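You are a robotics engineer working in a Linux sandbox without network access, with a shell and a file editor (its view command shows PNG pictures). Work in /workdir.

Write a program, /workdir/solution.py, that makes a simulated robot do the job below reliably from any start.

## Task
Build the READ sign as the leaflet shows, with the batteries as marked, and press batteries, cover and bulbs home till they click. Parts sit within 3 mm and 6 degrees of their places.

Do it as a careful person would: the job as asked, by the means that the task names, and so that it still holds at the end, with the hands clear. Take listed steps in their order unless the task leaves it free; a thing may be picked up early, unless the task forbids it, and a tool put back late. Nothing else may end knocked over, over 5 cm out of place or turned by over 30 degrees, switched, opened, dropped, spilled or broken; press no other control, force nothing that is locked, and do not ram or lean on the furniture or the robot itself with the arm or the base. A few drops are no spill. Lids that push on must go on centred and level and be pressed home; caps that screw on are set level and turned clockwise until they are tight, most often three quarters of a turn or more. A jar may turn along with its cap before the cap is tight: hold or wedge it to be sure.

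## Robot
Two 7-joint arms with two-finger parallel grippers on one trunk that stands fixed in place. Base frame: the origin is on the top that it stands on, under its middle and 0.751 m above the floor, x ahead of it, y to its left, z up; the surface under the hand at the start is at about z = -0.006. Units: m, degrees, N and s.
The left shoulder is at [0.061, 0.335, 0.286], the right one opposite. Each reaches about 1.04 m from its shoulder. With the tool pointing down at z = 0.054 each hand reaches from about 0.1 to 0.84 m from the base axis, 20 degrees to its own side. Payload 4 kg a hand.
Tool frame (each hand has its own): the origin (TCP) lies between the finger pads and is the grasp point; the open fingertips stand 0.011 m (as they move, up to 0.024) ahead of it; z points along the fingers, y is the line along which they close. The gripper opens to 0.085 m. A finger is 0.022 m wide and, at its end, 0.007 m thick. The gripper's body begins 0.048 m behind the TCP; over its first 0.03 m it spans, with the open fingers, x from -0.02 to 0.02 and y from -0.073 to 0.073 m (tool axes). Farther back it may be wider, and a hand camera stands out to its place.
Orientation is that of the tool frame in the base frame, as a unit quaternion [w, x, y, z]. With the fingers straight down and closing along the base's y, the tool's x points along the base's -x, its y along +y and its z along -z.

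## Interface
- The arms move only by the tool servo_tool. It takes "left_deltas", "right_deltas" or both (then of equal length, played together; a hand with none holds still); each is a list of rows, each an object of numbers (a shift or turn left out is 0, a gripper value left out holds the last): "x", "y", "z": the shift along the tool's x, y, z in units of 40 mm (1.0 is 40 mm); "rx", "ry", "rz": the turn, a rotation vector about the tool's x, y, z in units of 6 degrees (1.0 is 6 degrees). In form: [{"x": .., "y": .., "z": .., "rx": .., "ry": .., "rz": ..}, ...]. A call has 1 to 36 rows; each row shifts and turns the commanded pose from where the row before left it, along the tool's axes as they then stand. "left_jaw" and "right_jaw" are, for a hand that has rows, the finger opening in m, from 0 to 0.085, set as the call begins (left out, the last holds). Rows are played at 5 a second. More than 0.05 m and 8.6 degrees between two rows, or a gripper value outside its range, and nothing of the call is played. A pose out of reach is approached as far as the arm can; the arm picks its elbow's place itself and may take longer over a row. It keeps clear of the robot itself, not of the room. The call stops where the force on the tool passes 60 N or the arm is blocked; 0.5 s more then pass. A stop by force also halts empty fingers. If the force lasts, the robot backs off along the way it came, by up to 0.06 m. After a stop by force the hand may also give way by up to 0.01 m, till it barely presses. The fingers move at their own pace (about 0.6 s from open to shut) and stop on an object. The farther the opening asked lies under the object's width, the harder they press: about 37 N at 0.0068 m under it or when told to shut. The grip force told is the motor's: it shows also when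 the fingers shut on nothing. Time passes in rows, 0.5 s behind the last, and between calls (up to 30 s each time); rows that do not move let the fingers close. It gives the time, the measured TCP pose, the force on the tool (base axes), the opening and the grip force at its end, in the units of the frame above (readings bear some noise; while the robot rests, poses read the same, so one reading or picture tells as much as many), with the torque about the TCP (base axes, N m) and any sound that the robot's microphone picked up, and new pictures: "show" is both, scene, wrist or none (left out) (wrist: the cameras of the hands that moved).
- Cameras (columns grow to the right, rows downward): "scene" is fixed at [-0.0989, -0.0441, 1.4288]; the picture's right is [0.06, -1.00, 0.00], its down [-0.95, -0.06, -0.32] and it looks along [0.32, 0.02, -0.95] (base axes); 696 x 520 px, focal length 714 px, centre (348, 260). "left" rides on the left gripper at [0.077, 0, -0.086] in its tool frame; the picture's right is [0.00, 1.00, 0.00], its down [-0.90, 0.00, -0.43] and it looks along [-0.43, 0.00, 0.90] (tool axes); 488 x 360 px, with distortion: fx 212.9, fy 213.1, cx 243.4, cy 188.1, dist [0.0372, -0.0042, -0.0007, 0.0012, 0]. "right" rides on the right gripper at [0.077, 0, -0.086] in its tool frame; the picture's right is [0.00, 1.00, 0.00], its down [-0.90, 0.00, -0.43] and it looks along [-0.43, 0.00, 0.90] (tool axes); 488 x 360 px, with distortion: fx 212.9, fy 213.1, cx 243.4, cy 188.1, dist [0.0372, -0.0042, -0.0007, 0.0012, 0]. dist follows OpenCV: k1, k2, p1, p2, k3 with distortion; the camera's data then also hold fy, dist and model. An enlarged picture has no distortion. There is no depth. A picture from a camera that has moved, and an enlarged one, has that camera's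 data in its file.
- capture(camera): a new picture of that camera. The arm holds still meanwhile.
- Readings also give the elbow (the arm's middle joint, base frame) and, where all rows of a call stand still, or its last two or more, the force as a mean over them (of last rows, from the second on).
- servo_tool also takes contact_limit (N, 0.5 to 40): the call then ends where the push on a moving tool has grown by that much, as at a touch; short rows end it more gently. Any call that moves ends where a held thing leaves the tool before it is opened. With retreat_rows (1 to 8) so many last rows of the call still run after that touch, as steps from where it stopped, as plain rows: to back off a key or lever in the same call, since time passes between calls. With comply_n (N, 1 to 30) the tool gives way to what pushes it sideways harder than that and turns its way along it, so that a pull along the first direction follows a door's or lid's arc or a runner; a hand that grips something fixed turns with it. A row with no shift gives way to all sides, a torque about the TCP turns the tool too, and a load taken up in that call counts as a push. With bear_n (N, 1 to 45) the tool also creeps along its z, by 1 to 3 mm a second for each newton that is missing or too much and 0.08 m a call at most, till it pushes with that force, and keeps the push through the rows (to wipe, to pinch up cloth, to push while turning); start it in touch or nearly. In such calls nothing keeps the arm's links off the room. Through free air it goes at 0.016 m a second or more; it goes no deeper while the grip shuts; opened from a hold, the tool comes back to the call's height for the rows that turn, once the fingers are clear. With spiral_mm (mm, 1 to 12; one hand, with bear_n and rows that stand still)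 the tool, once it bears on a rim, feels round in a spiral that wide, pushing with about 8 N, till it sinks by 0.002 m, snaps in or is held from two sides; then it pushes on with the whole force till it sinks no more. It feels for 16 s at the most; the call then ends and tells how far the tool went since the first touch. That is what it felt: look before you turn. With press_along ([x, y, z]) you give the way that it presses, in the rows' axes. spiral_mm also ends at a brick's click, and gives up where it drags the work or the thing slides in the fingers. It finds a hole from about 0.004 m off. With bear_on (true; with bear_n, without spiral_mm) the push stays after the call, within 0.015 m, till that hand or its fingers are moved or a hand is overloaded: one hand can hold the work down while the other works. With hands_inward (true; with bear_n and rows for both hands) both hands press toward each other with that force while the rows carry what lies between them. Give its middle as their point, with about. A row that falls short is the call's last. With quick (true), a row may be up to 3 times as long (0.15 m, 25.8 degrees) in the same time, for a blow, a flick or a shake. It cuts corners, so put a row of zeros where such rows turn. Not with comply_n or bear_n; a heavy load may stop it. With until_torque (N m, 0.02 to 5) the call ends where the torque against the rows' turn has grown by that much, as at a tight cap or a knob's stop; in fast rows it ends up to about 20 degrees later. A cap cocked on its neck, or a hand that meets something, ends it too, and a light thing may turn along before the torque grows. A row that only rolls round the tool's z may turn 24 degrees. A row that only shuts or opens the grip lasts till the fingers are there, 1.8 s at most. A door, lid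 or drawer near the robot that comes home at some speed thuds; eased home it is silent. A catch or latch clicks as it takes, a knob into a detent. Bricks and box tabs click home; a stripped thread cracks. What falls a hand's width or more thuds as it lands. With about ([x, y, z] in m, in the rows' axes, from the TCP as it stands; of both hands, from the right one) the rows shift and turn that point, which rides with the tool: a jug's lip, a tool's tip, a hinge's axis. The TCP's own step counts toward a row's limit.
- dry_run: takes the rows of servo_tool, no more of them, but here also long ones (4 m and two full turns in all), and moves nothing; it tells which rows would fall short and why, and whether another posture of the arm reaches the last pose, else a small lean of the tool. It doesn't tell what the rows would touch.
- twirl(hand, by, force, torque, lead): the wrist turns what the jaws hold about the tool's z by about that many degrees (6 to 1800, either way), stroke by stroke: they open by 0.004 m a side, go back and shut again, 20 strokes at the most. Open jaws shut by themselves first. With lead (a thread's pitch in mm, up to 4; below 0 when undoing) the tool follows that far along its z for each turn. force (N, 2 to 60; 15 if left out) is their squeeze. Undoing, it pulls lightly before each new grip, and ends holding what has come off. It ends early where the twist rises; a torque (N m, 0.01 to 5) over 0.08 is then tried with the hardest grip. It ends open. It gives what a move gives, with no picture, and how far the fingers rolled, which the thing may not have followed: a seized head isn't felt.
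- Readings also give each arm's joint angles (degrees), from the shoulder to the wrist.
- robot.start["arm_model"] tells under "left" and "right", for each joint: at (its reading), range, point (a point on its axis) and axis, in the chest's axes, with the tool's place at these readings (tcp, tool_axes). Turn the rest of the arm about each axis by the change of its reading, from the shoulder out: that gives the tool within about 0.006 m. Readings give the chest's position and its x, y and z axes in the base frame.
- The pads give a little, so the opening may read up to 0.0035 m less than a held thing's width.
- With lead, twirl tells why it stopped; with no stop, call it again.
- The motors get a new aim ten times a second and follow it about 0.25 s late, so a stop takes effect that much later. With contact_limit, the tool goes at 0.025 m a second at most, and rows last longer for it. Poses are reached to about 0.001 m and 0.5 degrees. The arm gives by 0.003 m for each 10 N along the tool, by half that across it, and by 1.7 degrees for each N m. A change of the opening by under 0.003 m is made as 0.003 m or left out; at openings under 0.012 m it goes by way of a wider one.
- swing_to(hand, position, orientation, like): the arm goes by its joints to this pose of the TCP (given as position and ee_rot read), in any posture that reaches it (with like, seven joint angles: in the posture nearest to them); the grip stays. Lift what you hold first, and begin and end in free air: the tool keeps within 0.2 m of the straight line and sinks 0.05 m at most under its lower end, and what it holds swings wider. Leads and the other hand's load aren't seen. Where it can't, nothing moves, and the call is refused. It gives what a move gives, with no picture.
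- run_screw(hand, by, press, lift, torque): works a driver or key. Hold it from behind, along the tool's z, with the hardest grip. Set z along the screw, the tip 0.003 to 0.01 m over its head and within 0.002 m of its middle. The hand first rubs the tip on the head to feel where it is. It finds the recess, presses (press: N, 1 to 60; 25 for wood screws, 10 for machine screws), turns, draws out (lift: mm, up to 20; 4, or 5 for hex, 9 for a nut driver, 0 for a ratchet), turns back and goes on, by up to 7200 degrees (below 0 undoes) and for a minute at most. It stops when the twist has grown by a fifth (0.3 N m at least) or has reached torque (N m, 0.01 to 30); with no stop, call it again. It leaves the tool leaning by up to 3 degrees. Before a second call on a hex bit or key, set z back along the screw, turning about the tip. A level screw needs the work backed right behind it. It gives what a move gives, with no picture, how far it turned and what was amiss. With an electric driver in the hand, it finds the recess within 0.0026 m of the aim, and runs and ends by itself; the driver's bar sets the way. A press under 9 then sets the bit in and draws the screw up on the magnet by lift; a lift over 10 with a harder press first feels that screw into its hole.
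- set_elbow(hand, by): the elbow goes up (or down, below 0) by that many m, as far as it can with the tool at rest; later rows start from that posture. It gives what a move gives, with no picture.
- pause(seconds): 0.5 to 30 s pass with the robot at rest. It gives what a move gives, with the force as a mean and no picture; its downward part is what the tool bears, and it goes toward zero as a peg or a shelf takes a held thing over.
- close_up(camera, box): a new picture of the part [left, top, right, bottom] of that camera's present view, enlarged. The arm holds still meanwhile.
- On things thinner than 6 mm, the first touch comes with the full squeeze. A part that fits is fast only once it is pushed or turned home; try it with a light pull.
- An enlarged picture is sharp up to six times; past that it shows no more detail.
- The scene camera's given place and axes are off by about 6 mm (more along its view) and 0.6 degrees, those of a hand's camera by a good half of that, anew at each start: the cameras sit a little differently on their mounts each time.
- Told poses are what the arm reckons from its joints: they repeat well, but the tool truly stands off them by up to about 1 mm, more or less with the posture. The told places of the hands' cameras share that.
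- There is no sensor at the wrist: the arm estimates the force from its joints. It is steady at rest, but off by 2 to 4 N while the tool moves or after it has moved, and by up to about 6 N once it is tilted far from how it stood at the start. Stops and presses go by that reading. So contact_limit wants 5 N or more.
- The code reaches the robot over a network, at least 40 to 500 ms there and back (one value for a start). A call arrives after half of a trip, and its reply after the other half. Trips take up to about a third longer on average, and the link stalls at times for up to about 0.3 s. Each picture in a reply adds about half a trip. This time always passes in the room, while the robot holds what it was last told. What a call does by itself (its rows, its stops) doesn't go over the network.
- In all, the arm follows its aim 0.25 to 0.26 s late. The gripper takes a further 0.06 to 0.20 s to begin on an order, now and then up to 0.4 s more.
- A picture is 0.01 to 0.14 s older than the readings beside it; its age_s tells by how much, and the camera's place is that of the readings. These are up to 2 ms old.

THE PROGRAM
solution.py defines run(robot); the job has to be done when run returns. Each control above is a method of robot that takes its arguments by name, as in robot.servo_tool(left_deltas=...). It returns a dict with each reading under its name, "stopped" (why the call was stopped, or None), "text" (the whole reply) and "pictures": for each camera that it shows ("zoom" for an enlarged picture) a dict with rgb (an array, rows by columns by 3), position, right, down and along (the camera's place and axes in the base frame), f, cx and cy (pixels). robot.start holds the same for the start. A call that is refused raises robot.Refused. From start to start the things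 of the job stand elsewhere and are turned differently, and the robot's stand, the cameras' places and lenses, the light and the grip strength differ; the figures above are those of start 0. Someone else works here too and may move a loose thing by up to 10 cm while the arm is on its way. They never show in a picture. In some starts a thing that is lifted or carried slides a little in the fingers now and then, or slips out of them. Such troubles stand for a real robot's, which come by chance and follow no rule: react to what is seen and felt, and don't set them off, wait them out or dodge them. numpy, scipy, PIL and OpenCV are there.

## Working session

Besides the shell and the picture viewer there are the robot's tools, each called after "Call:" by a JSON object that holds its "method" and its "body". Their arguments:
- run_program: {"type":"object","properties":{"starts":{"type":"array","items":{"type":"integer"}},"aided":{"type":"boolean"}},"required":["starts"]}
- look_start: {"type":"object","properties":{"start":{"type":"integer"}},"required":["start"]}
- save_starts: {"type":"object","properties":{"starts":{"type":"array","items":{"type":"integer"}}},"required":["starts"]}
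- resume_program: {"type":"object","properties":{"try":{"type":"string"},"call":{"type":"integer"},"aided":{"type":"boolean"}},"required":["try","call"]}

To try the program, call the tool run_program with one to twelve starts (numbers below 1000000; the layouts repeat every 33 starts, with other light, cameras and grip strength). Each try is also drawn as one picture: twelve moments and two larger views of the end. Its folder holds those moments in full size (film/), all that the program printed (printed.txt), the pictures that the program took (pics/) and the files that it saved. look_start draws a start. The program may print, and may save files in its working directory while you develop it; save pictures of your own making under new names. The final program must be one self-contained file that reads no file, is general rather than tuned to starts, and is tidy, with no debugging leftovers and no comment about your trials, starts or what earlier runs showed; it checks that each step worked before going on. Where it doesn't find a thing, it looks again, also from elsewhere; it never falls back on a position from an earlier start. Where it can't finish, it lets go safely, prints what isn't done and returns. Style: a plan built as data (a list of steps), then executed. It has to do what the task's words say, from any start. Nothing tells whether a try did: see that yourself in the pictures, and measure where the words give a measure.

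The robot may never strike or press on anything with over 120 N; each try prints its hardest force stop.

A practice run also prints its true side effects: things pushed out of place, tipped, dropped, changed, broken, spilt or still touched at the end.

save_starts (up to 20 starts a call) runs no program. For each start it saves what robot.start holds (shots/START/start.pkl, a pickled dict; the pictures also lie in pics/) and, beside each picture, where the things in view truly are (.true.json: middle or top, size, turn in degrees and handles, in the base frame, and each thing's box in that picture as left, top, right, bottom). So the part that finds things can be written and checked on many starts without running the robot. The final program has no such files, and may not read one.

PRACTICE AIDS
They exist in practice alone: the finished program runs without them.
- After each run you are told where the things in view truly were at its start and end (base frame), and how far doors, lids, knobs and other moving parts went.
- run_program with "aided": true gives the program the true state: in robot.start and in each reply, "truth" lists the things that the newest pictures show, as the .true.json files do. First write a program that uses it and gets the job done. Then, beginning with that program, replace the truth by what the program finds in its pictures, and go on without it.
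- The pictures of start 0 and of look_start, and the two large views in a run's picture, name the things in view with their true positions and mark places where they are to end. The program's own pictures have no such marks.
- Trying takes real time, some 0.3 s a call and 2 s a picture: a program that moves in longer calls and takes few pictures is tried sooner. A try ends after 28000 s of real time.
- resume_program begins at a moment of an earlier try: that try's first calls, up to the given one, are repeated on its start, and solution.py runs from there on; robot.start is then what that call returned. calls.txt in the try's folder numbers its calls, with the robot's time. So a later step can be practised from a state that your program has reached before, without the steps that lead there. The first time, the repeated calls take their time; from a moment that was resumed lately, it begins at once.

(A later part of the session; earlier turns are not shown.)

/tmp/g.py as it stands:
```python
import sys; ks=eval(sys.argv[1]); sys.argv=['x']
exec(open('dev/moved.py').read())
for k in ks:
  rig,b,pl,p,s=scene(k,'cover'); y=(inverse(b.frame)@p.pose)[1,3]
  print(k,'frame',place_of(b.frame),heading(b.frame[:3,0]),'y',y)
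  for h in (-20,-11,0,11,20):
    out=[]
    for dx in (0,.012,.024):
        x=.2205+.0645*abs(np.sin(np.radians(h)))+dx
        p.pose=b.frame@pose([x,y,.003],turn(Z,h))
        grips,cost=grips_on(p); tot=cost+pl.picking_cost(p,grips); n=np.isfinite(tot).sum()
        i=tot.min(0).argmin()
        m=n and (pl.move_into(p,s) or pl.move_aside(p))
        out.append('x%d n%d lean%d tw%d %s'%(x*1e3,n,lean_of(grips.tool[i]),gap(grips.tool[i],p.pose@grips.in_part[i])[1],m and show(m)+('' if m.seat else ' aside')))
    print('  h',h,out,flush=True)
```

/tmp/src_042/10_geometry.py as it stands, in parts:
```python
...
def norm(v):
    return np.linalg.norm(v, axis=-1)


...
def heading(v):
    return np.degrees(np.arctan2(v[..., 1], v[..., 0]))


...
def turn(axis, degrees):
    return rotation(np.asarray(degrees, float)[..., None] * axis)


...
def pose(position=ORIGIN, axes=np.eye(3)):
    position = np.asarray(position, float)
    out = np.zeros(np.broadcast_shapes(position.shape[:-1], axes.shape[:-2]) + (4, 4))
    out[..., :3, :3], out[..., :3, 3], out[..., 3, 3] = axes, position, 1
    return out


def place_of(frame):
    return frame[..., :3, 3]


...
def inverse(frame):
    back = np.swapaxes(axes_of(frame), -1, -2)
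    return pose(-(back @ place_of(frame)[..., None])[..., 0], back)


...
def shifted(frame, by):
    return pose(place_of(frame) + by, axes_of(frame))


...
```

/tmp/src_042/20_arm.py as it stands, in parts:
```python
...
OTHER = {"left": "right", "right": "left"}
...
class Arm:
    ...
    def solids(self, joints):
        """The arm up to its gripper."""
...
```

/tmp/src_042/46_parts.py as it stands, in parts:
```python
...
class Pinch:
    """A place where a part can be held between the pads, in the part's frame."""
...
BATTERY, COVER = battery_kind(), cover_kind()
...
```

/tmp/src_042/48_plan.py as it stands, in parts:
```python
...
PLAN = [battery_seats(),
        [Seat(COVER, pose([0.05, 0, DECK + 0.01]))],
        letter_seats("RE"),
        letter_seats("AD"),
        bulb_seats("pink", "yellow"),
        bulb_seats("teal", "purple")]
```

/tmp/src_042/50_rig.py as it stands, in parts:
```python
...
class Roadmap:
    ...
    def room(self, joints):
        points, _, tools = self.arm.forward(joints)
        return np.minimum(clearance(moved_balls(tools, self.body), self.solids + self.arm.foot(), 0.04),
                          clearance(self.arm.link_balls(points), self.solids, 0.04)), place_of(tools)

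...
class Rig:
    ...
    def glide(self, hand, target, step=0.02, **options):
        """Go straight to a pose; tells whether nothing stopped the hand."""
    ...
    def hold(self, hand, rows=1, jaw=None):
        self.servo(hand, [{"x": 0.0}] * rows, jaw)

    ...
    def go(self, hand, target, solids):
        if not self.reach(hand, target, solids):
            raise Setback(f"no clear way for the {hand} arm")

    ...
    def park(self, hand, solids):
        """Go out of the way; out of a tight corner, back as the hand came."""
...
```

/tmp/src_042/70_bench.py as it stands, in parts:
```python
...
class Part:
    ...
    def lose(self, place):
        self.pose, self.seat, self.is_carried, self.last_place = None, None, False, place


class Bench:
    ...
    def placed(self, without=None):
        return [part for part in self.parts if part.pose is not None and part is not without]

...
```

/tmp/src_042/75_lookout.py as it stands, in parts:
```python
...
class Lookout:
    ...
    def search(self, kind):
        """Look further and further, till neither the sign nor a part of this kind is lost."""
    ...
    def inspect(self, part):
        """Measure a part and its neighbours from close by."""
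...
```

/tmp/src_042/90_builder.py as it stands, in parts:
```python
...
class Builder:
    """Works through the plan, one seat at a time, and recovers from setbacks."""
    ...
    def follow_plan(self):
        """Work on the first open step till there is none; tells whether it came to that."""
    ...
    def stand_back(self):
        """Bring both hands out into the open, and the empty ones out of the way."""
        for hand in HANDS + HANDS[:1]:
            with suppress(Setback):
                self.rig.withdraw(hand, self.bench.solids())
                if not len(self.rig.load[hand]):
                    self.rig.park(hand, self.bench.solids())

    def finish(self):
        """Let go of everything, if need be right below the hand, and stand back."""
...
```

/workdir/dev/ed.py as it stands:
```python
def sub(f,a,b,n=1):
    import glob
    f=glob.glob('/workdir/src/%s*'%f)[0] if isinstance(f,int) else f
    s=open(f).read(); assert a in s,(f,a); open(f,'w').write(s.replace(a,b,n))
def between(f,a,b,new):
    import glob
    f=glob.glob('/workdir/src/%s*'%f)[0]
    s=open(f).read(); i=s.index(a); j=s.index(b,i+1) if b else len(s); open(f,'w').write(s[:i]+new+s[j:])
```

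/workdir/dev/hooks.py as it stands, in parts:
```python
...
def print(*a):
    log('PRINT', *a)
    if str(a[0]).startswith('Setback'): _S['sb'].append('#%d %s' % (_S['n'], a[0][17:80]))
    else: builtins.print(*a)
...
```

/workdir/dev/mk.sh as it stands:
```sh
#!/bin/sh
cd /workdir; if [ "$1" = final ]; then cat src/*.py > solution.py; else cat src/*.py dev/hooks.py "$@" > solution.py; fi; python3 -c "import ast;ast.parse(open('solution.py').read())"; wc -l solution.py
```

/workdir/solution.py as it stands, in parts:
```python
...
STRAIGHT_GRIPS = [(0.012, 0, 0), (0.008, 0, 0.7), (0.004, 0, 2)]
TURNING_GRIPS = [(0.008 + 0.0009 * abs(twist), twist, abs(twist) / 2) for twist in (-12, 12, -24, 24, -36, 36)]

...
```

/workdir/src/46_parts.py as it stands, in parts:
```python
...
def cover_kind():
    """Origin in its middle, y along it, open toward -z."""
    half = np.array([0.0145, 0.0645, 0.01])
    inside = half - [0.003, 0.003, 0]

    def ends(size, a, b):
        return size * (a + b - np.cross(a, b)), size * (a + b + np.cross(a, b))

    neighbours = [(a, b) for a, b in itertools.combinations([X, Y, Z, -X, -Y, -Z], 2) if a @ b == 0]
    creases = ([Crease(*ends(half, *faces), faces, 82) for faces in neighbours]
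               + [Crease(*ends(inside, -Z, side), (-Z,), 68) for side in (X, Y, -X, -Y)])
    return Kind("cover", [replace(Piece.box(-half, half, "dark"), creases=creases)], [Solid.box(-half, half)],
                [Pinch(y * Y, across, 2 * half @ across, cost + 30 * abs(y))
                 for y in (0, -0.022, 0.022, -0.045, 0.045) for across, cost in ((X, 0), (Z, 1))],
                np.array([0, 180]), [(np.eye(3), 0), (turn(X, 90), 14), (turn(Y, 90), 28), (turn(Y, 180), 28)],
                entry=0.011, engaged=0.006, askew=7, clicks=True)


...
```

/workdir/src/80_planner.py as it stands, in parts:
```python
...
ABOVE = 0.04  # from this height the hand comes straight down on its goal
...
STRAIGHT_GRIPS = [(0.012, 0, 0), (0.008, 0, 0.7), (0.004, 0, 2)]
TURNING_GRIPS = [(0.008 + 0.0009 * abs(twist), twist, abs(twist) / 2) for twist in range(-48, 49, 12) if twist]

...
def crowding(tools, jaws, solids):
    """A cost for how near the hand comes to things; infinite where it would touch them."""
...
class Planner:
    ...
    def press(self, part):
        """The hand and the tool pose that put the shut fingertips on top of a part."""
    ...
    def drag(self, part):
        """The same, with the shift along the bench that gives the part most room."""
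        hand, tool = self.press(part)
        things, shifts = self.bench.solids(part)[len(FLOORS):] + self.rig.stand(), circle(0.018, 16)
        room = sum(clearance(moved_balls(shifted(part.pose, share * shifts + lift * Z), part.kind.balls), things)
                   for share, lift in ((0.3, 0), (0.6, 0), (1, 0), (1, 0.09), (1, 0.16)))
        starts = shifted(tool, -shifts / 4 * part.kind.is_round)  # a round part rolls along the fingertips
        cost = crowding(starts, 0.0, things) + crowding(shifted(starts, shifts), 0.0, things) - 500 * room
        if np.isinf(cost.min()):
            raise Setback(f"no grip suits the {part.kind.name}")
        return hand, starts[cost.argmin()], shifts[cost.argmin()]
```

```bash
cd /workdir && export OMP_NUM_THREADS=1
python3 - <<'E'
exec(open('dev/ed.py').read())
sub(80,"for twist in range(-48, 49, 12) if twist]","for twist in (-12, 12, -24, 24, -36, 36)]")
sub(46,"""                [Pinch(y * Y, across, 2 * half @ across, cost + 30 * abs(y))
                 for y in (0, -0.022, 0.022, -0.045, 0.045) for across, cost in ((X, 0), (Z, 1))],
""","""                [Pinch(y * Y + z * Z, across, 2 * half @ across, cost + 30 * abs(y))
                 for y in (0, -0.022, 0.022, -0.045, 0.045)
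                 for z, across, cost in ((0, X, 0), (0, Z, 1), (0.004, X, 12))],
""")
E
(timeout 560 python3 /tmp/g.py "[23,30,9]" > /tmp/m1.txt 2>&1 &); timeout 560 python3 /tmp/g.py "[16,25,6]" > /tmp/m2.txt 2>&1; sleep 10; cat /tmp/m1.txt /tmp/m2.txt
```

```text
23 frame [ 0.27 -0.01  0.  ] -3.3640409906437907 y -0.18863159065568785
  h -20 ['x242 n1 lean59 tw12 r59/59 c37 aside', 'x254 n0 lean80 tw0 0', 'x266 n0 lean80 tw0 0']
  h -11 ['x232 n0 lean80 tw0 0', 'x244 n17 lean59 tw24 r59/59 c32 aside', 'x256 n0 lean80 tw0 0']
  h 0 ['x220 n5 lean59 tw36 r59/59 c48', 'x232 n27 lean59 tw36 l59/59 c39', 'x244 n6 lean59 tw36 l59/59 c38']
  h 11 ['x232 n127 lean50 tw36 r50/50 c32', 'x244 n75 lean59 tw24 l59/59 c31', 'x256 n20 lean59 tw36 r59/59 c36 aside']
  h 20 ['x242 n201 lean59 tw23 r39/39 c29', 'x254 n128 lean59 tw23 r50/50 c35', 'x266 n53 lean59 tw23 l59/59 c36']
30 frame [ 0.3   0.01 -0.  ] -3.220302407615279 y -0.06461709684738856
  h -20 ['x242 n64 lean39 tw36 l39/40 c29', 'x254 n16 lean50 tw36 l50/50 c34', 'x266 n0 lean80 tw0 0']
  h -11 ['x232 n42 lean50 tw36 l50/50 c32', 'x244 n25 lean59 tw23 r59/59 c31', 'x256 n0 lean80 tw0 0']
  h 0 ['x220 n12 lean59 tw36 r59/59 c47', 'x232 n42 lean59 tw36 r59/59 c38', 'x244 n6 lean59 tw36 r59/59 c36']
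  h 11 ['x232 n94 lean50 tw36 r50/50 c32', 'x244 n70 lean59 tw24 r59/59 c30', 'x256 n29 lean59 tw36 r59/59 c34']
  h 20 ['x242 n148 lean39 tw35 r39/39 c29', 'x254 n78 lean59 tw23 r59/59 c30', 'x266 n30 lean59 tw23 r59/59 c30']
9 frame [ 0.32 -0.   -0.  ] -1.6754747696536798 y -0.15218408549649748
  h -20 ['x242 n10 lean59 tw11 r50/50 c37', 'x254 n0 lean80 tw0 0', 'x266 n0 lean80 tw0 0']
  h -11 ['x232 n31 lean50 tw36 r50/50 c33', 'x244 n21 lean59 tw24 r59/59 c32', 'x256 n0 lean80 tw0 0']
  h 0 ['x220 n10 lean59 tw36 r59/59 c47', 'x232 n35 lean59 tw36 r59/59 c40', 'x244 n6 lean59 tw36 r59/59 c39']
  h 11 ['x232 n125 lean50 tw36 r50/50 c32', 'x244 n73 lean59 tw24 r59/59 c30', 'x256 n20 lean59 tw36 r59/59 c37']
  h 20 ['x242 n192 lean59 tw24 r39/39 c29', 'x254 n104 lean59 tw24 r59/59 c30', 'x266 n33 lean59 tw24 r59/59 c33']
16 frame [ 0.23 -0.05  0.  ] 1.6754747528393095 y -0.09476002306357256
  h -20 ['x242 n17 lean50 tw36 r59/59 c34', 'x254 n0 lean80 tw0 0', 'x266 n0 lean80 tw0 0']
  h -11 ['x232 n19 lean50 tw36 l50/50 c34', 'x244 n19 lean59 tw24 r59/59 c30', 'x256 n0 lean80 tw0 0']
  h 0 ['x220 n5 lean59 tw36 r59/59 c46', 'x232 n17 lean59 tw36 r59/59 c37', 'x244 n4 lean59 tw36 r59/59 c36']
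  h 11 ['x232 n100 lean50 tw36 r50/50 c31', 'x244 n45 lean59 tw24 r59/59 c29', 'x256 n15 lean59 tw36 r59/59 c35']
  h 20 ['x242 n177 lean59 tw24 r59/59 c28', 'x254 n81 lean59 tw24 r59/59 c29', 'x266 n41 lean59 tw24 r59/59 c30']
25 frame [ 0.26 -0.03  0.  ] -2.791043707175081 y 0.08833961439047008
  h -20 ['x242 n166 lean59 tw23 l59/59 c28', 'x254 n100 lean59 tw23 l59/59 c29', 'x266 n33 lean59 tw23 l59/59 c30']
  h -11 ['x232 n120 lean50 tw36 l50/50 c32', 'x244 n73 lean59 tw24 l59/59 c30', 'x256 n20 lean59 tw36 l59/59 c34']
  h 0 ['x220 n13 lean59 tw35 l59/59 c47', 'x232 n46 lean59 tw35 l59/59 c38', 'x244 n4 lean59 tw35 l59/59 c37']
  h 11 ['x232 n63 lean50 tw36 r50/50 c32', 'x244 n27 lean59 tw23 l59/59 c30', 'x256 n4 lean59 tw36 r59/59 c45']
  h 20 ['x242 n111 lean59 tw23 r39/39 c29', 'x254 n65 lean59 tw23 r59/59 c31', 'x266 n24 lean59 tw35 l59/59 c42']
6 frame [ 0.27  0.04 -0.  ] 0.5586331818729495 y -0.12281963417136225
  h -20 ['x242 n10 lean59 tw11 r59/59 c35', 'x254 n0 lean80 tw0 0', 'x266 n0 lean80 tw0 0']
  h -11 ['x232 n16 lean50 tw36 l50/50 c32', 'x244 n21 lean59 tw24 r59/59 c31', 'x256 n0 lean80 tw0 0']
  h 0 ['x220 n8 lean59 tw36 r59/59 c47', 'x232 n32 lean59 tw36 r59/59 c37', 'x244 n6 lean59 tw36 r59/59 c36']
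  h 11 ['x232 n117 lean50 tw36 r50/50 c32', 'x244 n65 lean59 tw24 r59/59 c30', 'x256 n20 lean59 tw36 r59/59 c34']
  h 20 ['x242 n177 lean59 tw24 r40/40 c29', 'x254 n102 lean59 tw24 r59/59 c29', 'x266 n33 lean59 tw24 r59/59 c30']
```

```bash
cd /workdir && export OMP_NUM_THREADS=1
python3 - <<'E'
exec(open('dev/ed.py').read())
sub(80,'''        """The same, with the shift along the bench that gives the part most room."""''','''        """The same, with the shift along the bench that gives the part most room, or else goes toward the sign."""''')
sub(80,"""        cost = crowding(starts, 0.0, things) + crowding(shifted(starts, shifts), 0.0, things) - 500 * room
""","""        cost = (crowding(starts, 0.0, things) + crowding(shifted(starts, shifts), 0.0, things) - 500 * room
                + 50 * norm(place_of(part.pose) + shifts - place_of(self.bench.sign)))
""")
E
cat > dev/x10.py <<'E'

def _build(self):
    rng = np.random.default_rng(int(abs(self.bench.sign[0, 3]) * 1e6)); bench, rig = self.bench, self.rig; wanted = []
    self.open_steps = lambda: [[s] for s in wanted if s not in [p.seat for p in self.bench.parts]]
    self.lookout.search(COVER)
    local = lambda p: inverse(bench.frame) @ p.pose
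    cover = next(p for p in bench.parts if p.kind is COVER)
    if abs(local(cover)[1, 1]) > .9:
        wanted[:] = PLAN[0]; self.follow_plan(); part, xt = cover, rng.uniform(.265, .285)
    else:
        part, xt = max((p for p in bench.placed() if p.kind is BATTERY), key=lambda p: local(p)[0, 3]), .27
    for k in range(3):
        try:
            self.lookout.search(part.kind); self.lookout.inspect(part); x0, y0 = place_of(local(part))[:2]
            if x0 > .235: break
            fake = Part(BATTERY, bench.frame @ pose([xt - .0145, y0, .001 if part is cover else -.002], turn(X, 90))); T = part.pose; part.pose = None
            try: hand, tool = self.planner.press(fake)
            finally: part.pose = T
            start = shifted(tool, -(xt - x0 + .02) * bench.frame[:3, 0])
            rig.park(OTHER[hand], bench.solids()); rig.hold(hand, jaw=0); rig.go(hand, shifted(start, ABOVE * Z), bench.solids())
            rig.glide(hand, shifted(start, .006 * Z * (part is cover)), .004, contact_limit=8); rig.glide(hand, tool, .002, contact_limit=10); rig.glide(hand, shifted(start, .03 * Z), .01)
            part.lose(place_of(tool)); self.stand_back(); break
        except Setback as e:
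            print('Setback with the set-up:', e); self.stand_back()
    wanted[:] = PLAN[0] + PLAN[1] * (part is cover); n = _S['n']
    self.lookout.search(part.kind)
    builtins.print(part.kind.name, part.pose is not None and (np.int32(place_of(local(part)) * 1e3), int(heading(local(part)[:3, 1 + part.kind.is_round]))))
    builtins.print(self.follow_plan(), _S['n'] - n, 'calls')
    self.finish()
    self.open_steps = lambda: []
Builder.build = _build
E
dev/mk.sh dev/x10.py; awk 'length>120' src/*.py
(timeout 500 python3 dev/moved.py battery "[5,15,20,25,30]" "(.26,.29)" > /tmp/m1.txt 2>&1 &) ; timeout 500 python3 dev/moved.py bulb "range(0,33,6)" "(.26,.29)" > /tmp/m2.txt 2>&1; sleep 5; cat /tmp/m1.txt /tmp/m2.txt
```

```text
2482 solution.py
0 26s pink bulb@[279 266   5] h-103 NONE no room to press the pink bulb
6 4s teal bulb@[264 407   5] h42 stage:r60/56 c28 l50/24 c7
12 24s purple bulb@[287 256   5] h20 NONE no room to press the purple bulb
18 23s purple bulb@[288 327   5] h-164 NONE no room to press the purple bulb
24 7s pink bulb@[272 383   5] h103 stage:r59/4 c34 l29/45 c7
30 24s pink bulb@[288 382   5] h164 NONE no room to press the pink bulb
```

Call:
{"method": "run_program", "body": {"starts": [228,6,9,23,25,32,4,14]}}

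```text
start 228: the program ran to its end; ended at 718 s after 309 calls; force stops 0; side effects: none; picture: runs/043_start228/film.png
truly, at the start (base frame, m): teal letter middle [0.37, -0.235, 0.049], turned -93.0 degrees; yellow letter middle [0.364, -0.335, 0.049], turned -93.0 degrees; purple letter middle [0.265, -0.229, 0.049], turned -93.0 degrees; pink letter middle [0.26, -0.329, 0.049], turned -93.0 degrees; rechargeable battery middle [0.504, 0.198, 0.008], turned -11.0 degrees; rechargeable battery middle [0.436, 0.177, 0.008], turned -122.0 degrees; battery cover middle [0.51, -0.071, 0.008], turned 87.0 degrees; pink bulb middle [0.233, 0.432, 0.011], turned 47.0 degrees; pink bulb middle [0.469, 0.373, 0.011], turned 53.0 degrees; yellow bulb middle [0.159, 0.242, 0.004], turned 63.0 degrees; yellow bulb middle [0.201, 0.379, 0.004], turned -115.0 degrees; teal bulb middle [0.403, 0.244, 0.011], turned -148.0 degrees; teal bulb middle [0.423, 0.318, 0.011], turned 68.0 degrees; purple bulb middle [0.171, 0.114, 0.004], turned -179.0 degrees; purple bulb middle [0.422, 0.37, 0.011], turned 31.0 degrees; wing nut middle [0.568, 0.039, 0.136], turned -93.0 degrees
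truly, at the end (base frame, m): teal letter middle [0.37, -0.235, 0.049], turned -93.0 degrees; yellow letter middle [0.365, -0.335, 0.049], turned -93.0 degrees; purple letter middle [0.265, -0.23, 0.049], turned -93.0 degrees; pink letter middle [0.26, -0.329, 0.049], turned -93.0 degrees; rechargeable battery middle [0.347, -0.021, 0.036], turned -93.0 degrees; rechargeable battery middle [0.35, 0.043, 0.036], turned -93.0 degrees; battery cover middle [0.349, 0.011, 0.04], turned 87.0 degrees; pink bulb middle [0.233, 0.431, 0.011], turned 47.0 degrees; pink bulb middle [0.469, 0.373, 0.011], turned 53.0 degrees; yellow bulb middle [0.159, 0.242, 0.004], turned 63.0 degrees; yellow bulb middle [0.201, 0.379, 0.004], turned -115.0 degrees; teal bulb middle [0.403, 0.244, 0.011], turned -148.0 degrees; teal bulb middle [0.423, 0.318, 0.011], turned 68.0 degrees; purple bulb middle [0.171, 0.114, 0.004], turned -179.0 degrees; purple bulb middle [0.422, 0.37, 0.011], turned 31.0 degrees; purple t-shirt middle [0.342, 0.576, 0.038], its own corners (two of the hem, then the upper outer ends) [[0.345, 0.482, -0.003], [0.324, 0.588, -0.004], [0.466, 0.489, 0.006], [0.279, 0.511, -0.005]], the middle of its top edge [0.38, 0.685, -0.002], 12% lying open
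cover (array([214, -73,   4], dtype=int32), 89)
True 128 calls
The sign is built.
real 1214 s, cpu 187 s, 0 setbacks

start 6: the program ran to its end; ended at 619 s after 246 calls; force stops 0; side effects: none; picture: runs/043_start6/film.png
truly, at the start (base frame, m): teal letter middle [0.352, -0.201, 0.045], turned -90.0 degrees; yellow letter middle [0.353, -0.301, 0.045], turned -90.0 degrees; purple letter middle [0.247, -0.202, 0.045], turned -90.0 degrees; pink letter middle [0.248, -0.302, 0.045], turned -90.0 degrees; rechargeable battery middle [0.441, 0.164, 0.005], turned -6.0 degrees; rechargeable battery middle [0.427, 0.022, 0.005], turned -12.0 degrees; battery cover middle [0.467, -0.126, 0.008], turned 88.0 degrees; pink bulb middle [0.409, 0.339, 0.008], turned -106.0 degrees; pink bulb middle [0.145, 0.447, 0.0], turned -149.0 degrees; yellow bulb middle [0.233, 0.418, 0.02], turned -90.0 degrees; yellow bulb middle [0.272, 0.461, 0.008], turned 142.0 degrees; teal bulb middle [0.414, 0.4, 0.008], turned -46.0 degrees; teal bulb middle [0.391, 0.306, 0.008], turned 7.0 degrees; purple bulb middle [0.356, 0.408, 0.008], turned -72.0 degrees; purple bulb middle [0.136, 0.396, 0.0], turned 109.0 degrees; wing nut middle [0.533, 0.085, 0.132], turned -90.0 degrees
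truly, at the end (base frame, m): teal letter middle [0.352, -0.201, 0.045], turned -90.0 degrees; purple letter middle [0.247, -0.202, 0.045], turned -90.0 degrees; pink letter middle [0.248, -0.302, 0.045], turned -90.0 degrees; rechargeable battery middle [0.316, 0.012, 0.033], turned -90.0 degrees; rechargeable battery middle [0.315, 0.076, 0.033], turned -89.0 degrees; battery cover middle [0.316, 0.044, 0.036], turned -89.0 degrees; pink bulb middle [0.409, 0.339, 0.008], turned -106.0 degrees; pink bulb middle [0.145, 0.447, 0.0], turned -149.0 degrees; yellow bulb middle [0.233, 0.418, 0.02], turned -90.0 degrees; yellow bulb middle [0.272, 0.461, 0.008], turned 142.0 degrees; teal bulb middle [0.414, 0.4, 0.008], turned -46.0 degrees; teal bulb middle [0.391, 0.306, 0.008], turned 7.0 degrees; purple bulb middle [0.356, 0.408, 0.008], turned -72.0 degrees; purple bulb middle [0.136, 0.396, 0.0], turned 109.0 degrees; purple t-shirt middle [0.274, 0.607, 0.034], its own corners (two of the hem, then the upper outer ends) [[0.282, 0.513, -0.006], [0.254, 0.618, -0.008], [0.403, 0.528, 0.002], [0.214, 0.538, -0.008]], the middle of its top edge [0.305, 0.718, -0.005], 12% lying open; marigold card middle [0.638, 0.391, 0.137], turned 0.0 degrees
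cover (array([ 200, -171,    9], dtype=int32), 87)
True 48 calls
The sign is built.
real 1052 s, cpu 140 s, 3 setbacks | #170 set-up: | #183 set-up: | #196 set-up:

start 9: the program ran to its end; ended at 958 s after 318 calls; force stops 1, the hardest at 62 N; side effects: none; picture: runs/043_start9/film.png
truly, at the start (base frame, m): teal letter middle [0.393, -0.248, 0.046], turned -92.0 degrees; yellow letter middle [0.39, -0.348, 0.046], turned -92.0 degrees; purple letter middle [0.288, -0.245, 0.046], turned -92.0 degrees; pink letter middle [0.285, -0.345, 0.046], turned -92.0 degrees; rechargeable battery middle [0.419, 0.038, 0.006], turned 91.0 degrees; rechargeable battery middle [0.51, 0.128, 0.006], turned 9.0 degrees; battery cover middle [0.499, -0.177, 0.009], turned -91.0 degrees; pink bulb middle [0.244, 0.425, 0.008], turned 51.0 degrees; pink bulb middle [0.494, 0.305, 0.009], turned -6.0 degrees; yellow bulb middle [0.169, 0.347, 0.002], turned 54.0 degrees; yellow bulb middle [0.455, 0.265, 0.009], turned 80.0 degrees; teal bulb middle [0.291, 0.231, 0.021], turned -92.0 degrees; teal bulb middle [0.406, 0.258, 0.009], turned 80.0 degrees; purple bulb middle [0.401, 0.415, 0.009], turned -23.0 degrees; purple bulb middle [0.218, 0.222, 0.004], turned -124.0 degrees; leaflet middle [0.687, -0.109, 0.345], turned -98.0 degrees
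truly, at the end (base frame, m): teal letter middle [0.393, -0.248, 0.046], turned -92.0 degrees; yellow letter middle [0.39, -0.348, 0.046], turned -92.0 degrees; purple letter middle [0.288, -0.245, 0.046], turned -92.0 degrees; pink letter middle [0.285, -0.345, 0.046], turned -92.0 degrees; rechargeable battery middle [0.365, 0.03, 0.034], turned -92.0 degrees; rechargeable battery middle [0.364, -0.034, 0.034], turned -92.0 degrees; battery cover middle [0.365, -0.002, 0.038], turned 88.0 degrees; pink bulb middle [0.244, 0.425, 0.008], turned 51.0 degrees; pink bulb middle [0.495, 0.305, 0.009], turned -6.0 degrees; yellow bulb middle [0.169, 0.347, 0.002], turned 54.0 degrees; yellow bulb middle [0.456, 0.265, 0.009], turned 80.0 degrees; teal bulb middle [0.291, 0.231, 0.021], turned -92.0 degrees; teal bulb middle [0.406, 0.259, 0.009], turned 80.0 degrees; purple bulb middle [0.401, 0.415, 0.009], turned -22.0 degrees; purple bulb middle [0.218, 0.222, 0.004], turned -124.0 degrees; purple t-shirt middle [0.343, 0.563, 0.036], its own corners (two of the hem, then the upper outer ends) [[0.348, 0.469, -0.005], [0.324, 0.574, -0.007], [0.469, 0.479, 0.004], [0.281, 0.496, -0.007]], the middle of its top edge [0.378, 0.672, -0.004], 12% lying open
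cover (array([ 187, -171,   12], dtype=int32), 89)
True 138 calls
The sign is built.
real 1605 s, cpu 247 s, 0 setbacks

start 23: the program ran to its end; ended at 561 s after 348 calls; force stops 0; side effects: none; picture: runs/043_start23/film.png
truly, at the start (base frame, m): teal letter middle [0.335, -0.256, 0.047], turned -93.0 degrees; yellow letter middle [0.329, -0.355, 0.047], turned -93.0 degrees; purple letter middle [0.23, -0.25, 0.047], turned -93.0 degrees; pink letter middle [0.224, -0.349, 0.047], turned -93.0 degrees; rechargeable battery middle [0.418, 0.196, 0.007], turned -20.0 degrees; rechargeable battery middle [0.471, 0.162, 0.007], turned 116.0 degrees; battery cover middle [0.442, -0.18, 0.01], turned -105.0 degrees; pink bulb middle [0.322, 0.318, 0.022], turned -93.0 degrees; pink bulb middle [0.194, 0.331, 0.01], turned -36.0 degrees; yellow bulb middle [0.411, 0.287, 0.01], turned -128.0 degrees; yellow bulb middle [0.165, 0.198, 0.002], turned -163.0 degrees; teal bulb middle [0.247, 0.226, 0.022], turned -93.0 degrees; teal bulb middle [0.392, 0.337, 0.01], turned -178.0 degrees; purple bulb middle [0.371, 0.39, 0.011], turned -175.0 degrees; purple bulb middle [0.164, 0.29, 0.002], turned -174.0 degrees; leaflet middle [0.625, -0.045, 0.345], turned -90.0 degrees
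truly, at the end (base frame, m): teal letter middle [0.335, -0.256, 0.047], turned -93.0 degrees; yellow letter middle [0.329, -0.355, 0.047], turned -93.0 degrees; purple letter middle [0.23, -0.25, 0.047], turned -93.0 degrees; pink letter middle [0.224, -0.349, 0.047], turned -93.0 degrees; rechargeable battery middle [0.316, 0.023, 0.035], turned -93.0 degrees; rechargeable battery middle [0.312, -0.041, 0.035], turned -93.0 degrees; battery cover middle [0.314, -0.009, 0.038], turned -93.0 degrees; pink bulb middle [0.322, 0.318, 0.022], turned -93.0 degrees; pink bulb middle [0.194, 0.331, 0.01], turned -36.0 degrees; yellow bulb middle [0.411, 0.287, 0.01], turned -128.0 degrees; yellow bulb middle [0.165, 0.198, 0.002], turned -163.0 degrees; teal bulb middle [0.247, 0.226, 0.022], turned -93.0 degrees; teal bulb middle [0.392, 0.337, 0.01], turned -178.0 degrees; purple bulb middle [0.371, 0.392, 0.01], turned 132.0 degrees; purple bulb middle [0.164, 0.29, 0.002], turned -174.0 degrees; purple t-shirt middle [0.308, 0.556, 0.036], its own corners (two of the hem, then the upper outer ends) [[0.311, 0.462, -0.004], [0.29, 0.568, -0.006], [0.432, 0.468, 0.004], [0.245, 0.491, -0.006]], the middle of its top edge [0.347, 0.664, -0.003], 12% lying open
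cover (array([ 184, -162,   18], dtype=int32), -101)
True 51 calls
The sign is built.
real 1070 s, cpu 124 s, 0 setbacks

start 25: the program ran to its end; ended at 682 s after 283 calls; force stops 0; side effects: none; picture: runs/043_start25/film.png
truly, at the start (base frame, m): teal letter middle [0.337, -0.282, 0.048], turned -93.0 degrees; yellow letter middle [0.332, -0.382, 0.048], turned -93.0 degrees; purple letter middle [0.232, -0.277, 0.048], turned -93.0 degrees; pink letter middle [0.227, -0.377, 0.048], turned -93.0 degrees; rechargeable battery middle [0.38, -0.015, 0.008], turned -44.0 degrees; rechargeable battery middle [0.45, -0.18, 0.008], turned -146.0 degrees; battery cover middle [0.47, 0.004, 0.011], turned 93.0 degrees; pink bulb middle [0.428, 0.198, 0.011], turned -33.0 degrees; pink bulb middle [0.155, 0.295, 0.003], turned -150.0 degrees; yellow bulb middle [0.297, 0.42, 0.004], turned -12.0 degrees; yellow bulb middle [0.108, 0.194, 0.003], turned 0.0 degrees; teal bulb middle [0.132, 0.377, 0.003], turned -48.0 degrees; teal bulb middle [0.383, 0.351, 0.011], turned -25.0 degrees; purple bulb middle [0.365, 0.282, 0.011], turned -137.0 degrees; purple bulb middle [0.192, 0.246, 0.011], turned 150.0 degrees; wing nut middle [0.53, -0.086, 0.135], turned -93.0 degrees
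truly, at the end (base frame, m): teal letter middle [0.337, -0.282, 0.048], turned -93.0 degrees; yellow letter middle [0.332, -0.382, 0.048], turned -93.0 degrees; purple letter middle [0.232, -0.277, 0.048], turned -93.0 degrees; pink letter middle [0.227, -0.377, 0.048], turned -93.0 degrees; rechargeable battery middle [0.315, -0.004, 0.036], turned -93.0 degrees; battery cover middle [0.314, -0.036, 0.039], turned 87.0 degrees; pink bulb middle [0.428, 0.198, 0.011], turned -33.0 degrees; pink bulb middle [0.155, 0.295, 0.003], turned -150.0 degrees; yellow bulb middle [0.297, 0.42, 0.004], turned -12.0 degrees; yellow bulb middle [0.108, 0.194, 0.003], turned 0.0 degrees; teal bulb middle [0.132, 0.377, 0.003], turned -48.0 degrees; teal bulb middle [0.383, 0.351, 0.011], turned -25.0 degrees; purple bulb middle [0.365, 0.282, 0.011], turned -137.0 degrees; purple bulb middle [0.192, 0.246, 0.011], turned 150.0 degrees; purple t-shirt middle [0.303, 0.529, 0.037], its own corners (two of the hem, then the upper outer ends) [[0.307, 0.436, -0.002], [0.285, 0.541, -0.005], [0.428, 0.443, 0.005], [0.24, 0.464, -0.005]], the middle of its top edge [0.34, 0.638, -0.002], 12% lying open
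cover (array([204,  47,   9], dtype=int32), 95)
True 49 calls
The sign is built.
real 1115 s, cpu 139 s, 5 setbacks | #96 battery: the right arm stopped on its way: stopped (right hand) | #97 battery: the battery slipped out of the fingers | #202 set-up: | #216 set-up: | #230 set-up:

start 32: the program ran to its end; ended at 516 s after 226 calls; force stops 0; side effects: none; picture: runs/043_start32/film.png
truly, at the start (base frame, m): teal letter middle [0.311, -0.271, 0.054], turned -97.0 degrees; yellow letter middle [0.299, -0.37, 0.054], turned -97.0 degrees; purple letter middle [0.207, -0.258, 0.054], turned -97.0 degrees; pink letter middle [0.195, -0.358, 0.054], turned -97.0 degrees; rechargeable battery middle [0.345, -0.151, 0.014], turned -97.0 degrees; rechargeable battery middle [0.357, -0.032, 0.014], turned 104.0 degrees; battery cover middle [0.462, 0.049, 0.017], turned -104.0 degrees; pink bulb middle [0.439, 0.23, 0.017], turned 55.0 degrees; pink bulb middle [0.191, 0.315, 0.012], turned -118.0 degrees; yellow bulb middle [0.27, 0.358, 0.029], turned -97.0 degrees; yellow bulb middle [0.398, 0.252, 0.017], turned -116.0 degrees; teal bulb middle [0.14, 0.275, 0.009], turned 20.0 degrees; teal bulb middle [0.195, 0.218, 0.017], turned -143.0 degrees; purple bulb middle [0.444, 0.294, 0.017], turned 145.0 degrees; purple bulb middle [0.406, 0.34, 0.017], turned 93.0 degrees; leaflet middle [0.617, -0.085, 0.352], turned -99.0 degrees
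truly, at the end (base frame, m): teal letter middle [0.311, -0.271, 0.054], turned -97.0 degrees; yellow letter middle [0.299, -0.37, 0.054], turned -97.0 degrees; purple letter middle [0.207, -0.259, 0.054], turned -97.0 degrees; pink letter middle [0.195, -0.358, 0.054], turned -97.0 degrees; rechargeable battery middle [0.309, 0.008, 0.042], turned -97.0 degrees; battery cover middle [0.305, -0.024, 0.045], turned 83.0 degrees; pink bulb middle [0.439, 0.23, 0.017], turned 55.0 degrees; pink bulb middle [0.191, 0.315, 0.012], turned -118.0 degrees; yellow bulb middle [0.27, 0.358, 0.029], turned -97.0 degrees; yellow bulb middle [0.398, 0.252, 0.017], turned -116.0 degrees; teal bulb middle [0.14, 0.275, 0.009], turned 20.0 degrees; teal bulb middle [0.195, 0.218, 0.017], turned -143.0 degrees; purple bulb middle [0.444, 0.294, 0.017], turned 145.0 degrees; purple bulb middle [0.406, 0.34, 0.017], turned 93.0 degrees; purple t-shirt middle [0.335, 0.541, 0.043], its own corners (two of the hem, then the upper outer ends) [[0.332, 0.447, 0.003], [0.317, 0.554, 0.001], [0.453, 0.445, 0.011], [0.267, 0.48, 0.0]], the middle of its top edge [0.38, 0.646, 0.004], 12% lying open; blotter pad middle [0.587, -0.405, 0.145], turned -7.0 degrees
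cover (array([194,  88,  12], dtype=int32), -96)
True 47 calls
The sign is built.
real 859 s, cpu 83 s, 0 setbacks

start 4: the program ran to its end; ended at 696 s after 269 calls; force stops 0; side effects: none; picture: runs/043_start4/film.png
truly, at the start (base frame, m): teal letter middle [0.37, -0.352, 0.054], turned -86.0 degrees; yellow letter middle [0.376, -0.452, 0.054], turned -86.0 degrees; purple letter middle [0.265, -0.359, 0.054], turned -86.0 degrees; pink letter middle [0.271, -0.458, 0.054], turned -86.0 degrees; rechargeable battery middle [0.458, -0.1, 0.014], turned 109.0 degrees; rechargeable battery middle [0.419, 0.038, 0.014], turned -153.0 degrees; battery cover middle [0.458, -0.205, 0.017], turned -41.0 degrees; pink bulb middle [0.421, 0.157, 0.017], turned 73.0 degrees; pink bulb middle [0.108, 0.138, 0.009], turned -22.0 degrees; yellow bulb middle [0.38, 0.274, 0.017], turned -140.0 degrees; yellow bulb middle [0.165, 0.249, 0.017], turned 30.0 degrees; teal bulb middle [0.399, 0.21, 0.017], turned 160.0 degrees; teal bulb middle [0.13, 0.275, 0.009], turned -175.0 degrees; purple bulb middle [0.331, 0.295, 0.017], turned 117.0 degrees; purple bulb middle [0.351, 0.13, 0.017], turned -123.0 degrees; leaflet middle [0.648, -0.135, 0.352], turned -91.0 degrees
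truly, at the end (base frame, m): teal letter middle [0.37, -0.352, 0.054], turned -86.0 degrees; yellow letter middle [0.376, -0.452, 0.054], turned -86.0 degrees; purple letter middle [0.265, -0.359, 0.054], turned -86.0 degrees; pink letter middle [0.271, -0.458, 0.054], turned -86.0 degrees; rechargeable battery middle [0.318, -0.078, 0.042], turned -86.0 degrees; rechargeable battery middle [0.322, -0.142, 0.042], turned -87.0 degrees; battery cover middle [0.458, -0.205, 0.017], turned -41.0 degrees; pink bulb middle [0.421, 0.156, 0.017], turned 71.0 degrees; pink bulb middle [0.108, 0.138, 0.009], turned -22.0 degrees; yellow bulb middle [0.38, 0.274, 0.017], turned -142.0 degrees; yellow bulb middle [0.165, 0.249, 0.017], turned 30.0 degrees; teal bulb middle [0.399, 0.21, 0.017], turned 158.0 degrees; teal bulb middle [0.13, 0.275, 0.009], turned -175.0 degrees; purple bulb middle [0.331, 0.295, 0.017], turned 115.0 degrees; purple bulb middle [0.351, 0.13, 0.017], turned -124.0 degrees; purple t-shirt middle [0.247, 0.451, 0.043], its own corners (two of the hem, then the upper outer ends) [[0.261, 0.357, 0.003], [0.227, 0.46, 0.001], [0.38, 0.378, 0.011], [0.191, 0.378, 0.001]], the middle of its top edge [0.272, 0.563, 0.004], 12% lying open
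battery (array([188,   0,   6], dtype=int32), 105)
True 153 calls
The sign is built.
real 1202 s, cpu 112 s, 3 setbacks | #86 set-up: | #100 set-up: | #114 set-up:

start 14: the program ran to its end; ended at 461 s after 204 calls; force stops 0; side effects: none; picture: runs/043_start14/film.png
truly, at the start (base frame, m): teal letter middle [0.348, -0.332, 0.048], turned -91.0 degrees; yellow letter middle [0.347, -0.432, 0.048], turned -91.0 degrees; purple letter middle [0.243, -0.331, 0.048], turned -91.0 degrees; pink letter middle [0.242, -0.431, 0.048], turned -91.0 degrees; rechargeable battery middle [0.482, 0.122, 0.006], turned 175.0 degrees; rechargeable battery middle [0.378, 0.068, 0.008], turned 102.0 degrees; battery cover middle [0.422, -0.241, 0.011], turned -174.0 degrees; pink bulb middle [0.426, 0.24, 0.011], turned -8.0 degrees; pink bulb middle [0.166, 0.17, 0.005], turned -115.0 degrees; yellow bulb middle [0.13, 0.35, 0.003], turned 139.0 degrees; yellow bulb middle [0.31, 0.145, 0.023], turned -91.0 degrees; teal bulb middle [0.412, 0.181, 0.011], turned -148.0 degrees; teal bulb middle [0.399, 0.301, 0.011], turned 45.0 degrees; purple bulb middle [0.355, 0.228, 0.011], turned -130.0 degrees; purple bulb middle [0.366, 0.146, 0.011], turned -1.0 degrees; leaflet middle [0.661, -0.012, 0.346], turned -81.0 degrees
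truly, at the end (base frame, m): teal letter middle [0.348, -0.332, 0.048], turned -91.0 degrees; yellow letter middle [0.347, -0.432, 0.048], turned -91.0 degrees; purple letter middle [0.243, -0.331, 0.048], turned -91.0 degrees; pink letter middle [0.242, -0.431, 0.048], turned -91.0 degrees; rechargeable battery middle [0.316, -0.119, 0.037], turned -91.0 degrees; rechargeable battery middle [0.317, -0.055, 0.036], turned -91.0 degrees; battery cover middle [0.422, -0.241, 0.011], turned -174.0 degrees; pink bulb middle [0.426, 0.24, 0.011], turned -8.0 degrees; pink bulb middle [0.166, 0.17, 0.005], turned -115.0 degrees; yellow bulb middle [0.13, 0.35, 0.003], turned 139.0 degrees; yellow bulb middle [0.31, 0.145, 0.023], turned -91.0 degrees; teal bulb middle [0.412, 0.181, 0.011], turned -148.0 degrees; teal bulb middle [0.399, 0.301, 0.011], turned 45.0 degrees; purple bulb middle [0.355, 0.228, 0.011], turned -130.0 degrees; purple bulb middle [0.366, 0.146, 0.011], turned -1.0 degrees; purple t-shirt middle [0.287, 0.478, 0.037], its own corners (two of the hem, then the upper outer ends) [[0.294, 0.384, -0.003], [0.268, 0.489, -0.005], [0.415, 0.395, 0.005], [0.226, 0.41, -0.006]], the middle of its top edge [0.321, 0.587, -0.002], 12% lying open
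battery (array([211, 211,   5], dtype=int32), 176)
True 87 calls
The sign is built.
real 801 s, cpu 86 s, 3 setbacks | #85 set-up: | #99 set-up: | #113 set-up:
```

```bash
cd /workdir && cat dev/lg; for s in 228 23 32; do echo == $s; grep -n "press S" -A14 runs/043_start$s/log.txt | grep -v "measure\|review\|track" | cut -c1-190 | tail -16; done; echo == 6; grep "PRINT" runs/043_start{6,25,4,14}/log.txt | cut -c1-220; cat /tmp/m1.txt
```

```text
#!/bin/sh
# lg start  -> compact log of the newest run of this start
f=$(ls -d /workdir/runs/*_start$1 | tail -1)/log.txt
sed -e 's/STOP stopped in row [0-9]* ([a-z]* hand): the force on the tool changed[^{]*/TOUCH /' -e 's/; the commanded pose[^{]*/ /' -e "s/{'contact_limit': [0-9]*}//" -e "s/[{, ]*'stop\(ped in\|s so far\).*//" -e 's/  */ /g' $f
== 228
203-      #223 swing r t510 [447.7 -89.4 135.3] [50 33  9 99 18 51  1] off0 w0.0   
204-      #224 swing r t514 [445.4 -69.  133.2] [ 58  25  36 122 -58  24 -38] off2 w0.0   
205-      #227 swing r t519 [ 443.3 -115.9  198.6] [ 29  19   0 105   0  47   1] off0 w0.0   
--
289:  press S64 <cover [349.7  10.4  39.5] z[0 0]> -> . 0s
290-      #301 servo l t696 [345.9  42.1 172.6] F[-0.8, -1.0, -0.5]  w0.0 {'left_jaw': 0.0}  
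291-      #302 swing l t699 [349.8  10.4 113.6] [ 47  30   0 105   0  44 -44] off0 w0.0   
292-      #303 servo l t704 [349.9  10.4  74.8] F[-0.1, 1.3, 6.8]  w0.0 {'contact_limit': 6}  
293-      #304 servo l t706 [350.2  10.3  74.4] F[-3.1, 4.7, 22.2]  w0.0 {'bear_n': 20}  
294-      #305 servo l t707 [349.4  10.9  73.2] F[-2.9, 6.0, 33.1]  w0.0 {'bear_n': 33}  {'heard': 'snap'}
295-      #306 servo l t709 [348.   12.1  98.8] F[1.9, 1.6, -0.6]  w0.0   
296-      #307 servo l t710 [349.1  11.1 113.3] F[1.0, 1.0, -0.4]  w0.0   
297-finish 
298-      #308 swing l t716 [289.1 422.6 252.8] [-20  -4   1 121   0  62  45] off2 w0.0   
299-      #309 swing l t718 [270.4 560.5 299.9] [-32   1  16 106   0  72  78] off16 w0.0   
300-PRINT The sign is built.
== 23
249:press S22 <battery [ 521.5 -185.5    1.3] z[ 89 -93]> -> . 0s
250-      #207 servo r t427 [ 404.4 -188.2  204.9] F[1.1, 0.0, 2.6]  w0.0 {'right_jaw': 0.0}  
251-      #208 swing r t432 [ 396.9 -180.4  136. ] [ 54  42  -4 106  45  74  84] off2 w0.0   
252-      #209 swing r t437 [ 389.9 -172.8   66.7] [ 73  60  -1 140  97  65 157] off1 w0.0   
253-      #210 servo r t439 [ 390.7 -173.4   39.1] F[0.7, -2.4, 1.1]  w0.0 {'contact_limit': 8} STOP stopped in row 9 (right hand): the force on the tool changed by as much as was asked; the
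254-      #211 servo r t440 [ 393.  -173.4   38.8] F[1.8, -2.8, 3.2]  w0.0 {'contact_limit': 10} STOP stopped in row 3 (right hand): the force on the tool changed by as much as was asked; th
255-      #212 servo r t441 [ 389.3 -173.4   56.6] F[0.4, -3.1, 0.6]  w0.0   
256-      #213 servo r t443 [ 372.3 -167.    65.3] F[0.5, -2.9, 1.0]  w0.0 {'contact_limit': 30}  
257-      #214 swing r t446 [ 416.5 -265.6  199.6] [ 50  38  -5 117  57  79 155] off0 w0.0   
258-      #215 swing r t451 [ 270.1 -560.4  300. ] [-42   1   5 106   0  71  78] off5 w0.0   
259-      #216 swing r t454 [ 432.5 -130.1  246.5] [ 19  24 -41 103  49  73  41] off0 w0.0   
260-      #218 swing r t459 [ 411.4 -195.7  239.7] [  2   6  -7 116 -18  46 -30] off1 w0.0   
261-      #219 swing r t461 [ 404.8 -218.2  236.6] [ -1  -3  -4 136 -44  24 -59] off4 w0.0   
262-      #221 swing r t466 [484.1 -84.4 354.2] [ 38  31   1  57  11 100 -64] off0 w0.0   
== 32
131:press S21 <battery [530.6  40.5   7.7] z[ 89 -96]> -> . 0s
132-      #169 servo l t385 [408.   80.7 201.4] F[-1.8, -2.1, -1.5]  w0.0 {'left_jaw': 0.0}  
133-      #170 swing l t387 [429.3  15.2 148.9] [ 45  28  -5 103  24  42  27] off0 w0.0   
134-      #171 swing l t394 [410.7  54.7  73.4] [ 88  60  20 141 126  58 150] off0 w0.0   
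135-      #172 servo l t397 [410.6  55.3  45.8] F[-0.9, -2.3, -0.1]  w0.0 {'contact_limit': 8} STOP stopped in row 9 (left hand): the force on the tool changed by as much as was asked; the c
136-      #173 servo l t399 [426.   53.4  44.9] F[-0.2, -1.5, -0.4]  w0.0 {'contact_limit': 10} STOP stopped in row 7 (left hand): the force on the tool changed by as much as was asked; the 
137-      #174 servo l t400 [409.8  55.2  62.7] F[-1.7, -1.4, -0.7]  w0.0   
138-      #175 servo l t401 [410.   55.1  72.8] F[-0.7, -2.7, -1.0]  w0.0 {'contact_limit': 30}  
139-      #176 swing l t406 [307.3 390.6 178.4] [ 43  33  -4 137  51  68  66] off1 w0.0   
140-      #177 swing l t411 [269.9 560.3 300.4] [-44   1   4 106   0  71  78] off3 w0.0   
141-      #178 swing l t415 [412.2 148.8 208.1] [  9   6  -1 132 -55  26  64] off1 w0.0   
142-      #180 swing l t420 [412.9   3.8 235.5] [63 29  0 91 35 69 15] off0 w0.0   
143-      #182 swing l t423 [457.7  75.1 362.5] [32 16  0 77  0 78 -2] off0 w0.0   
145-discover S23 . -> None <cover [458.5  47.1  19.4] z[127 -14]> 1s
== 6
runs/043_start6/log.txt:PRINT Setback with the set-up: no clear way for the left arm
runs/043_start6/log.txt:PRINT Setback with the set-up: no clear way for the left arm
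runs/043_start6/log.txt:PRINT Setback with the set-up: no clear way for the left arm
runs/043_start6/log.txt:PRINT The sign is built.
runs/043_start25/log.txt:PRINT Setback with the battery: the right arm stopped on its way: stopped (right hand): the held thing left the tool; the commanded pose is now the measured one
runs/043_start25/log.txt:PRINT Setback with the battery: the battery slipped out of the fingers
runs/043_start25/log.txt:PRINT Setback with the set-up: no clear way for the left arm
runs/043_start25/log.txt:PRINT Setback with the set-up: no clear way for the left arm
runs/043_start25/log.txt:PRINT Setback with the set-up: no clear way for the left arm
runs/043_start25/log.txt:PRINT The sign is built.
runs/043_start4/log.txt:PRINT Setback with the set-up: no clear way for the right arm
runs/043_start4/log.txt:PRINT Setback with the set-up: no clear way for the right arm
runs/043_start4/log.txt:PRINT Setback with the set-up: no clear way for the right arm
runs/043_start4/log.txt:PRINT The sign is built.
runs/043_start14/log.txt:PRINT Setback with the set-up: no clear way for the left arm
runs/043_start14/log.txt:PRINT Setback with the set-up: no clear way for the left arm
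runs/043_start14/log.txt:PRINT Setback with the set-up: no clear way for the left arm
runs/043_start14/log.txt:PRINT The sign is built.
5 141s battery@[281 110   0] h19 DRAG64,88 DRAG64,-91 DRAG64,88 DRAG64,-91 DRAG64,88 DRAG64,-91 DRAG64,88 DRAG64,-91 DRAG64,88 DRAG64,-91 LOOP
15 159s battery@[288 159   0] h-129 DRAG68,-91 DRAG68,-91 DRAG68,88 DRAG68,-91 DRAG68,88 DRAG68,-91 DRAG68,88 DRAG68,-91 DRAG68,88 DRAG68,-91 LOOP
20 169s battery@[264  92   0] h-104 DRAG64,179 DRAG50,179 stage:l39/9 c25 l0/0 c6
```

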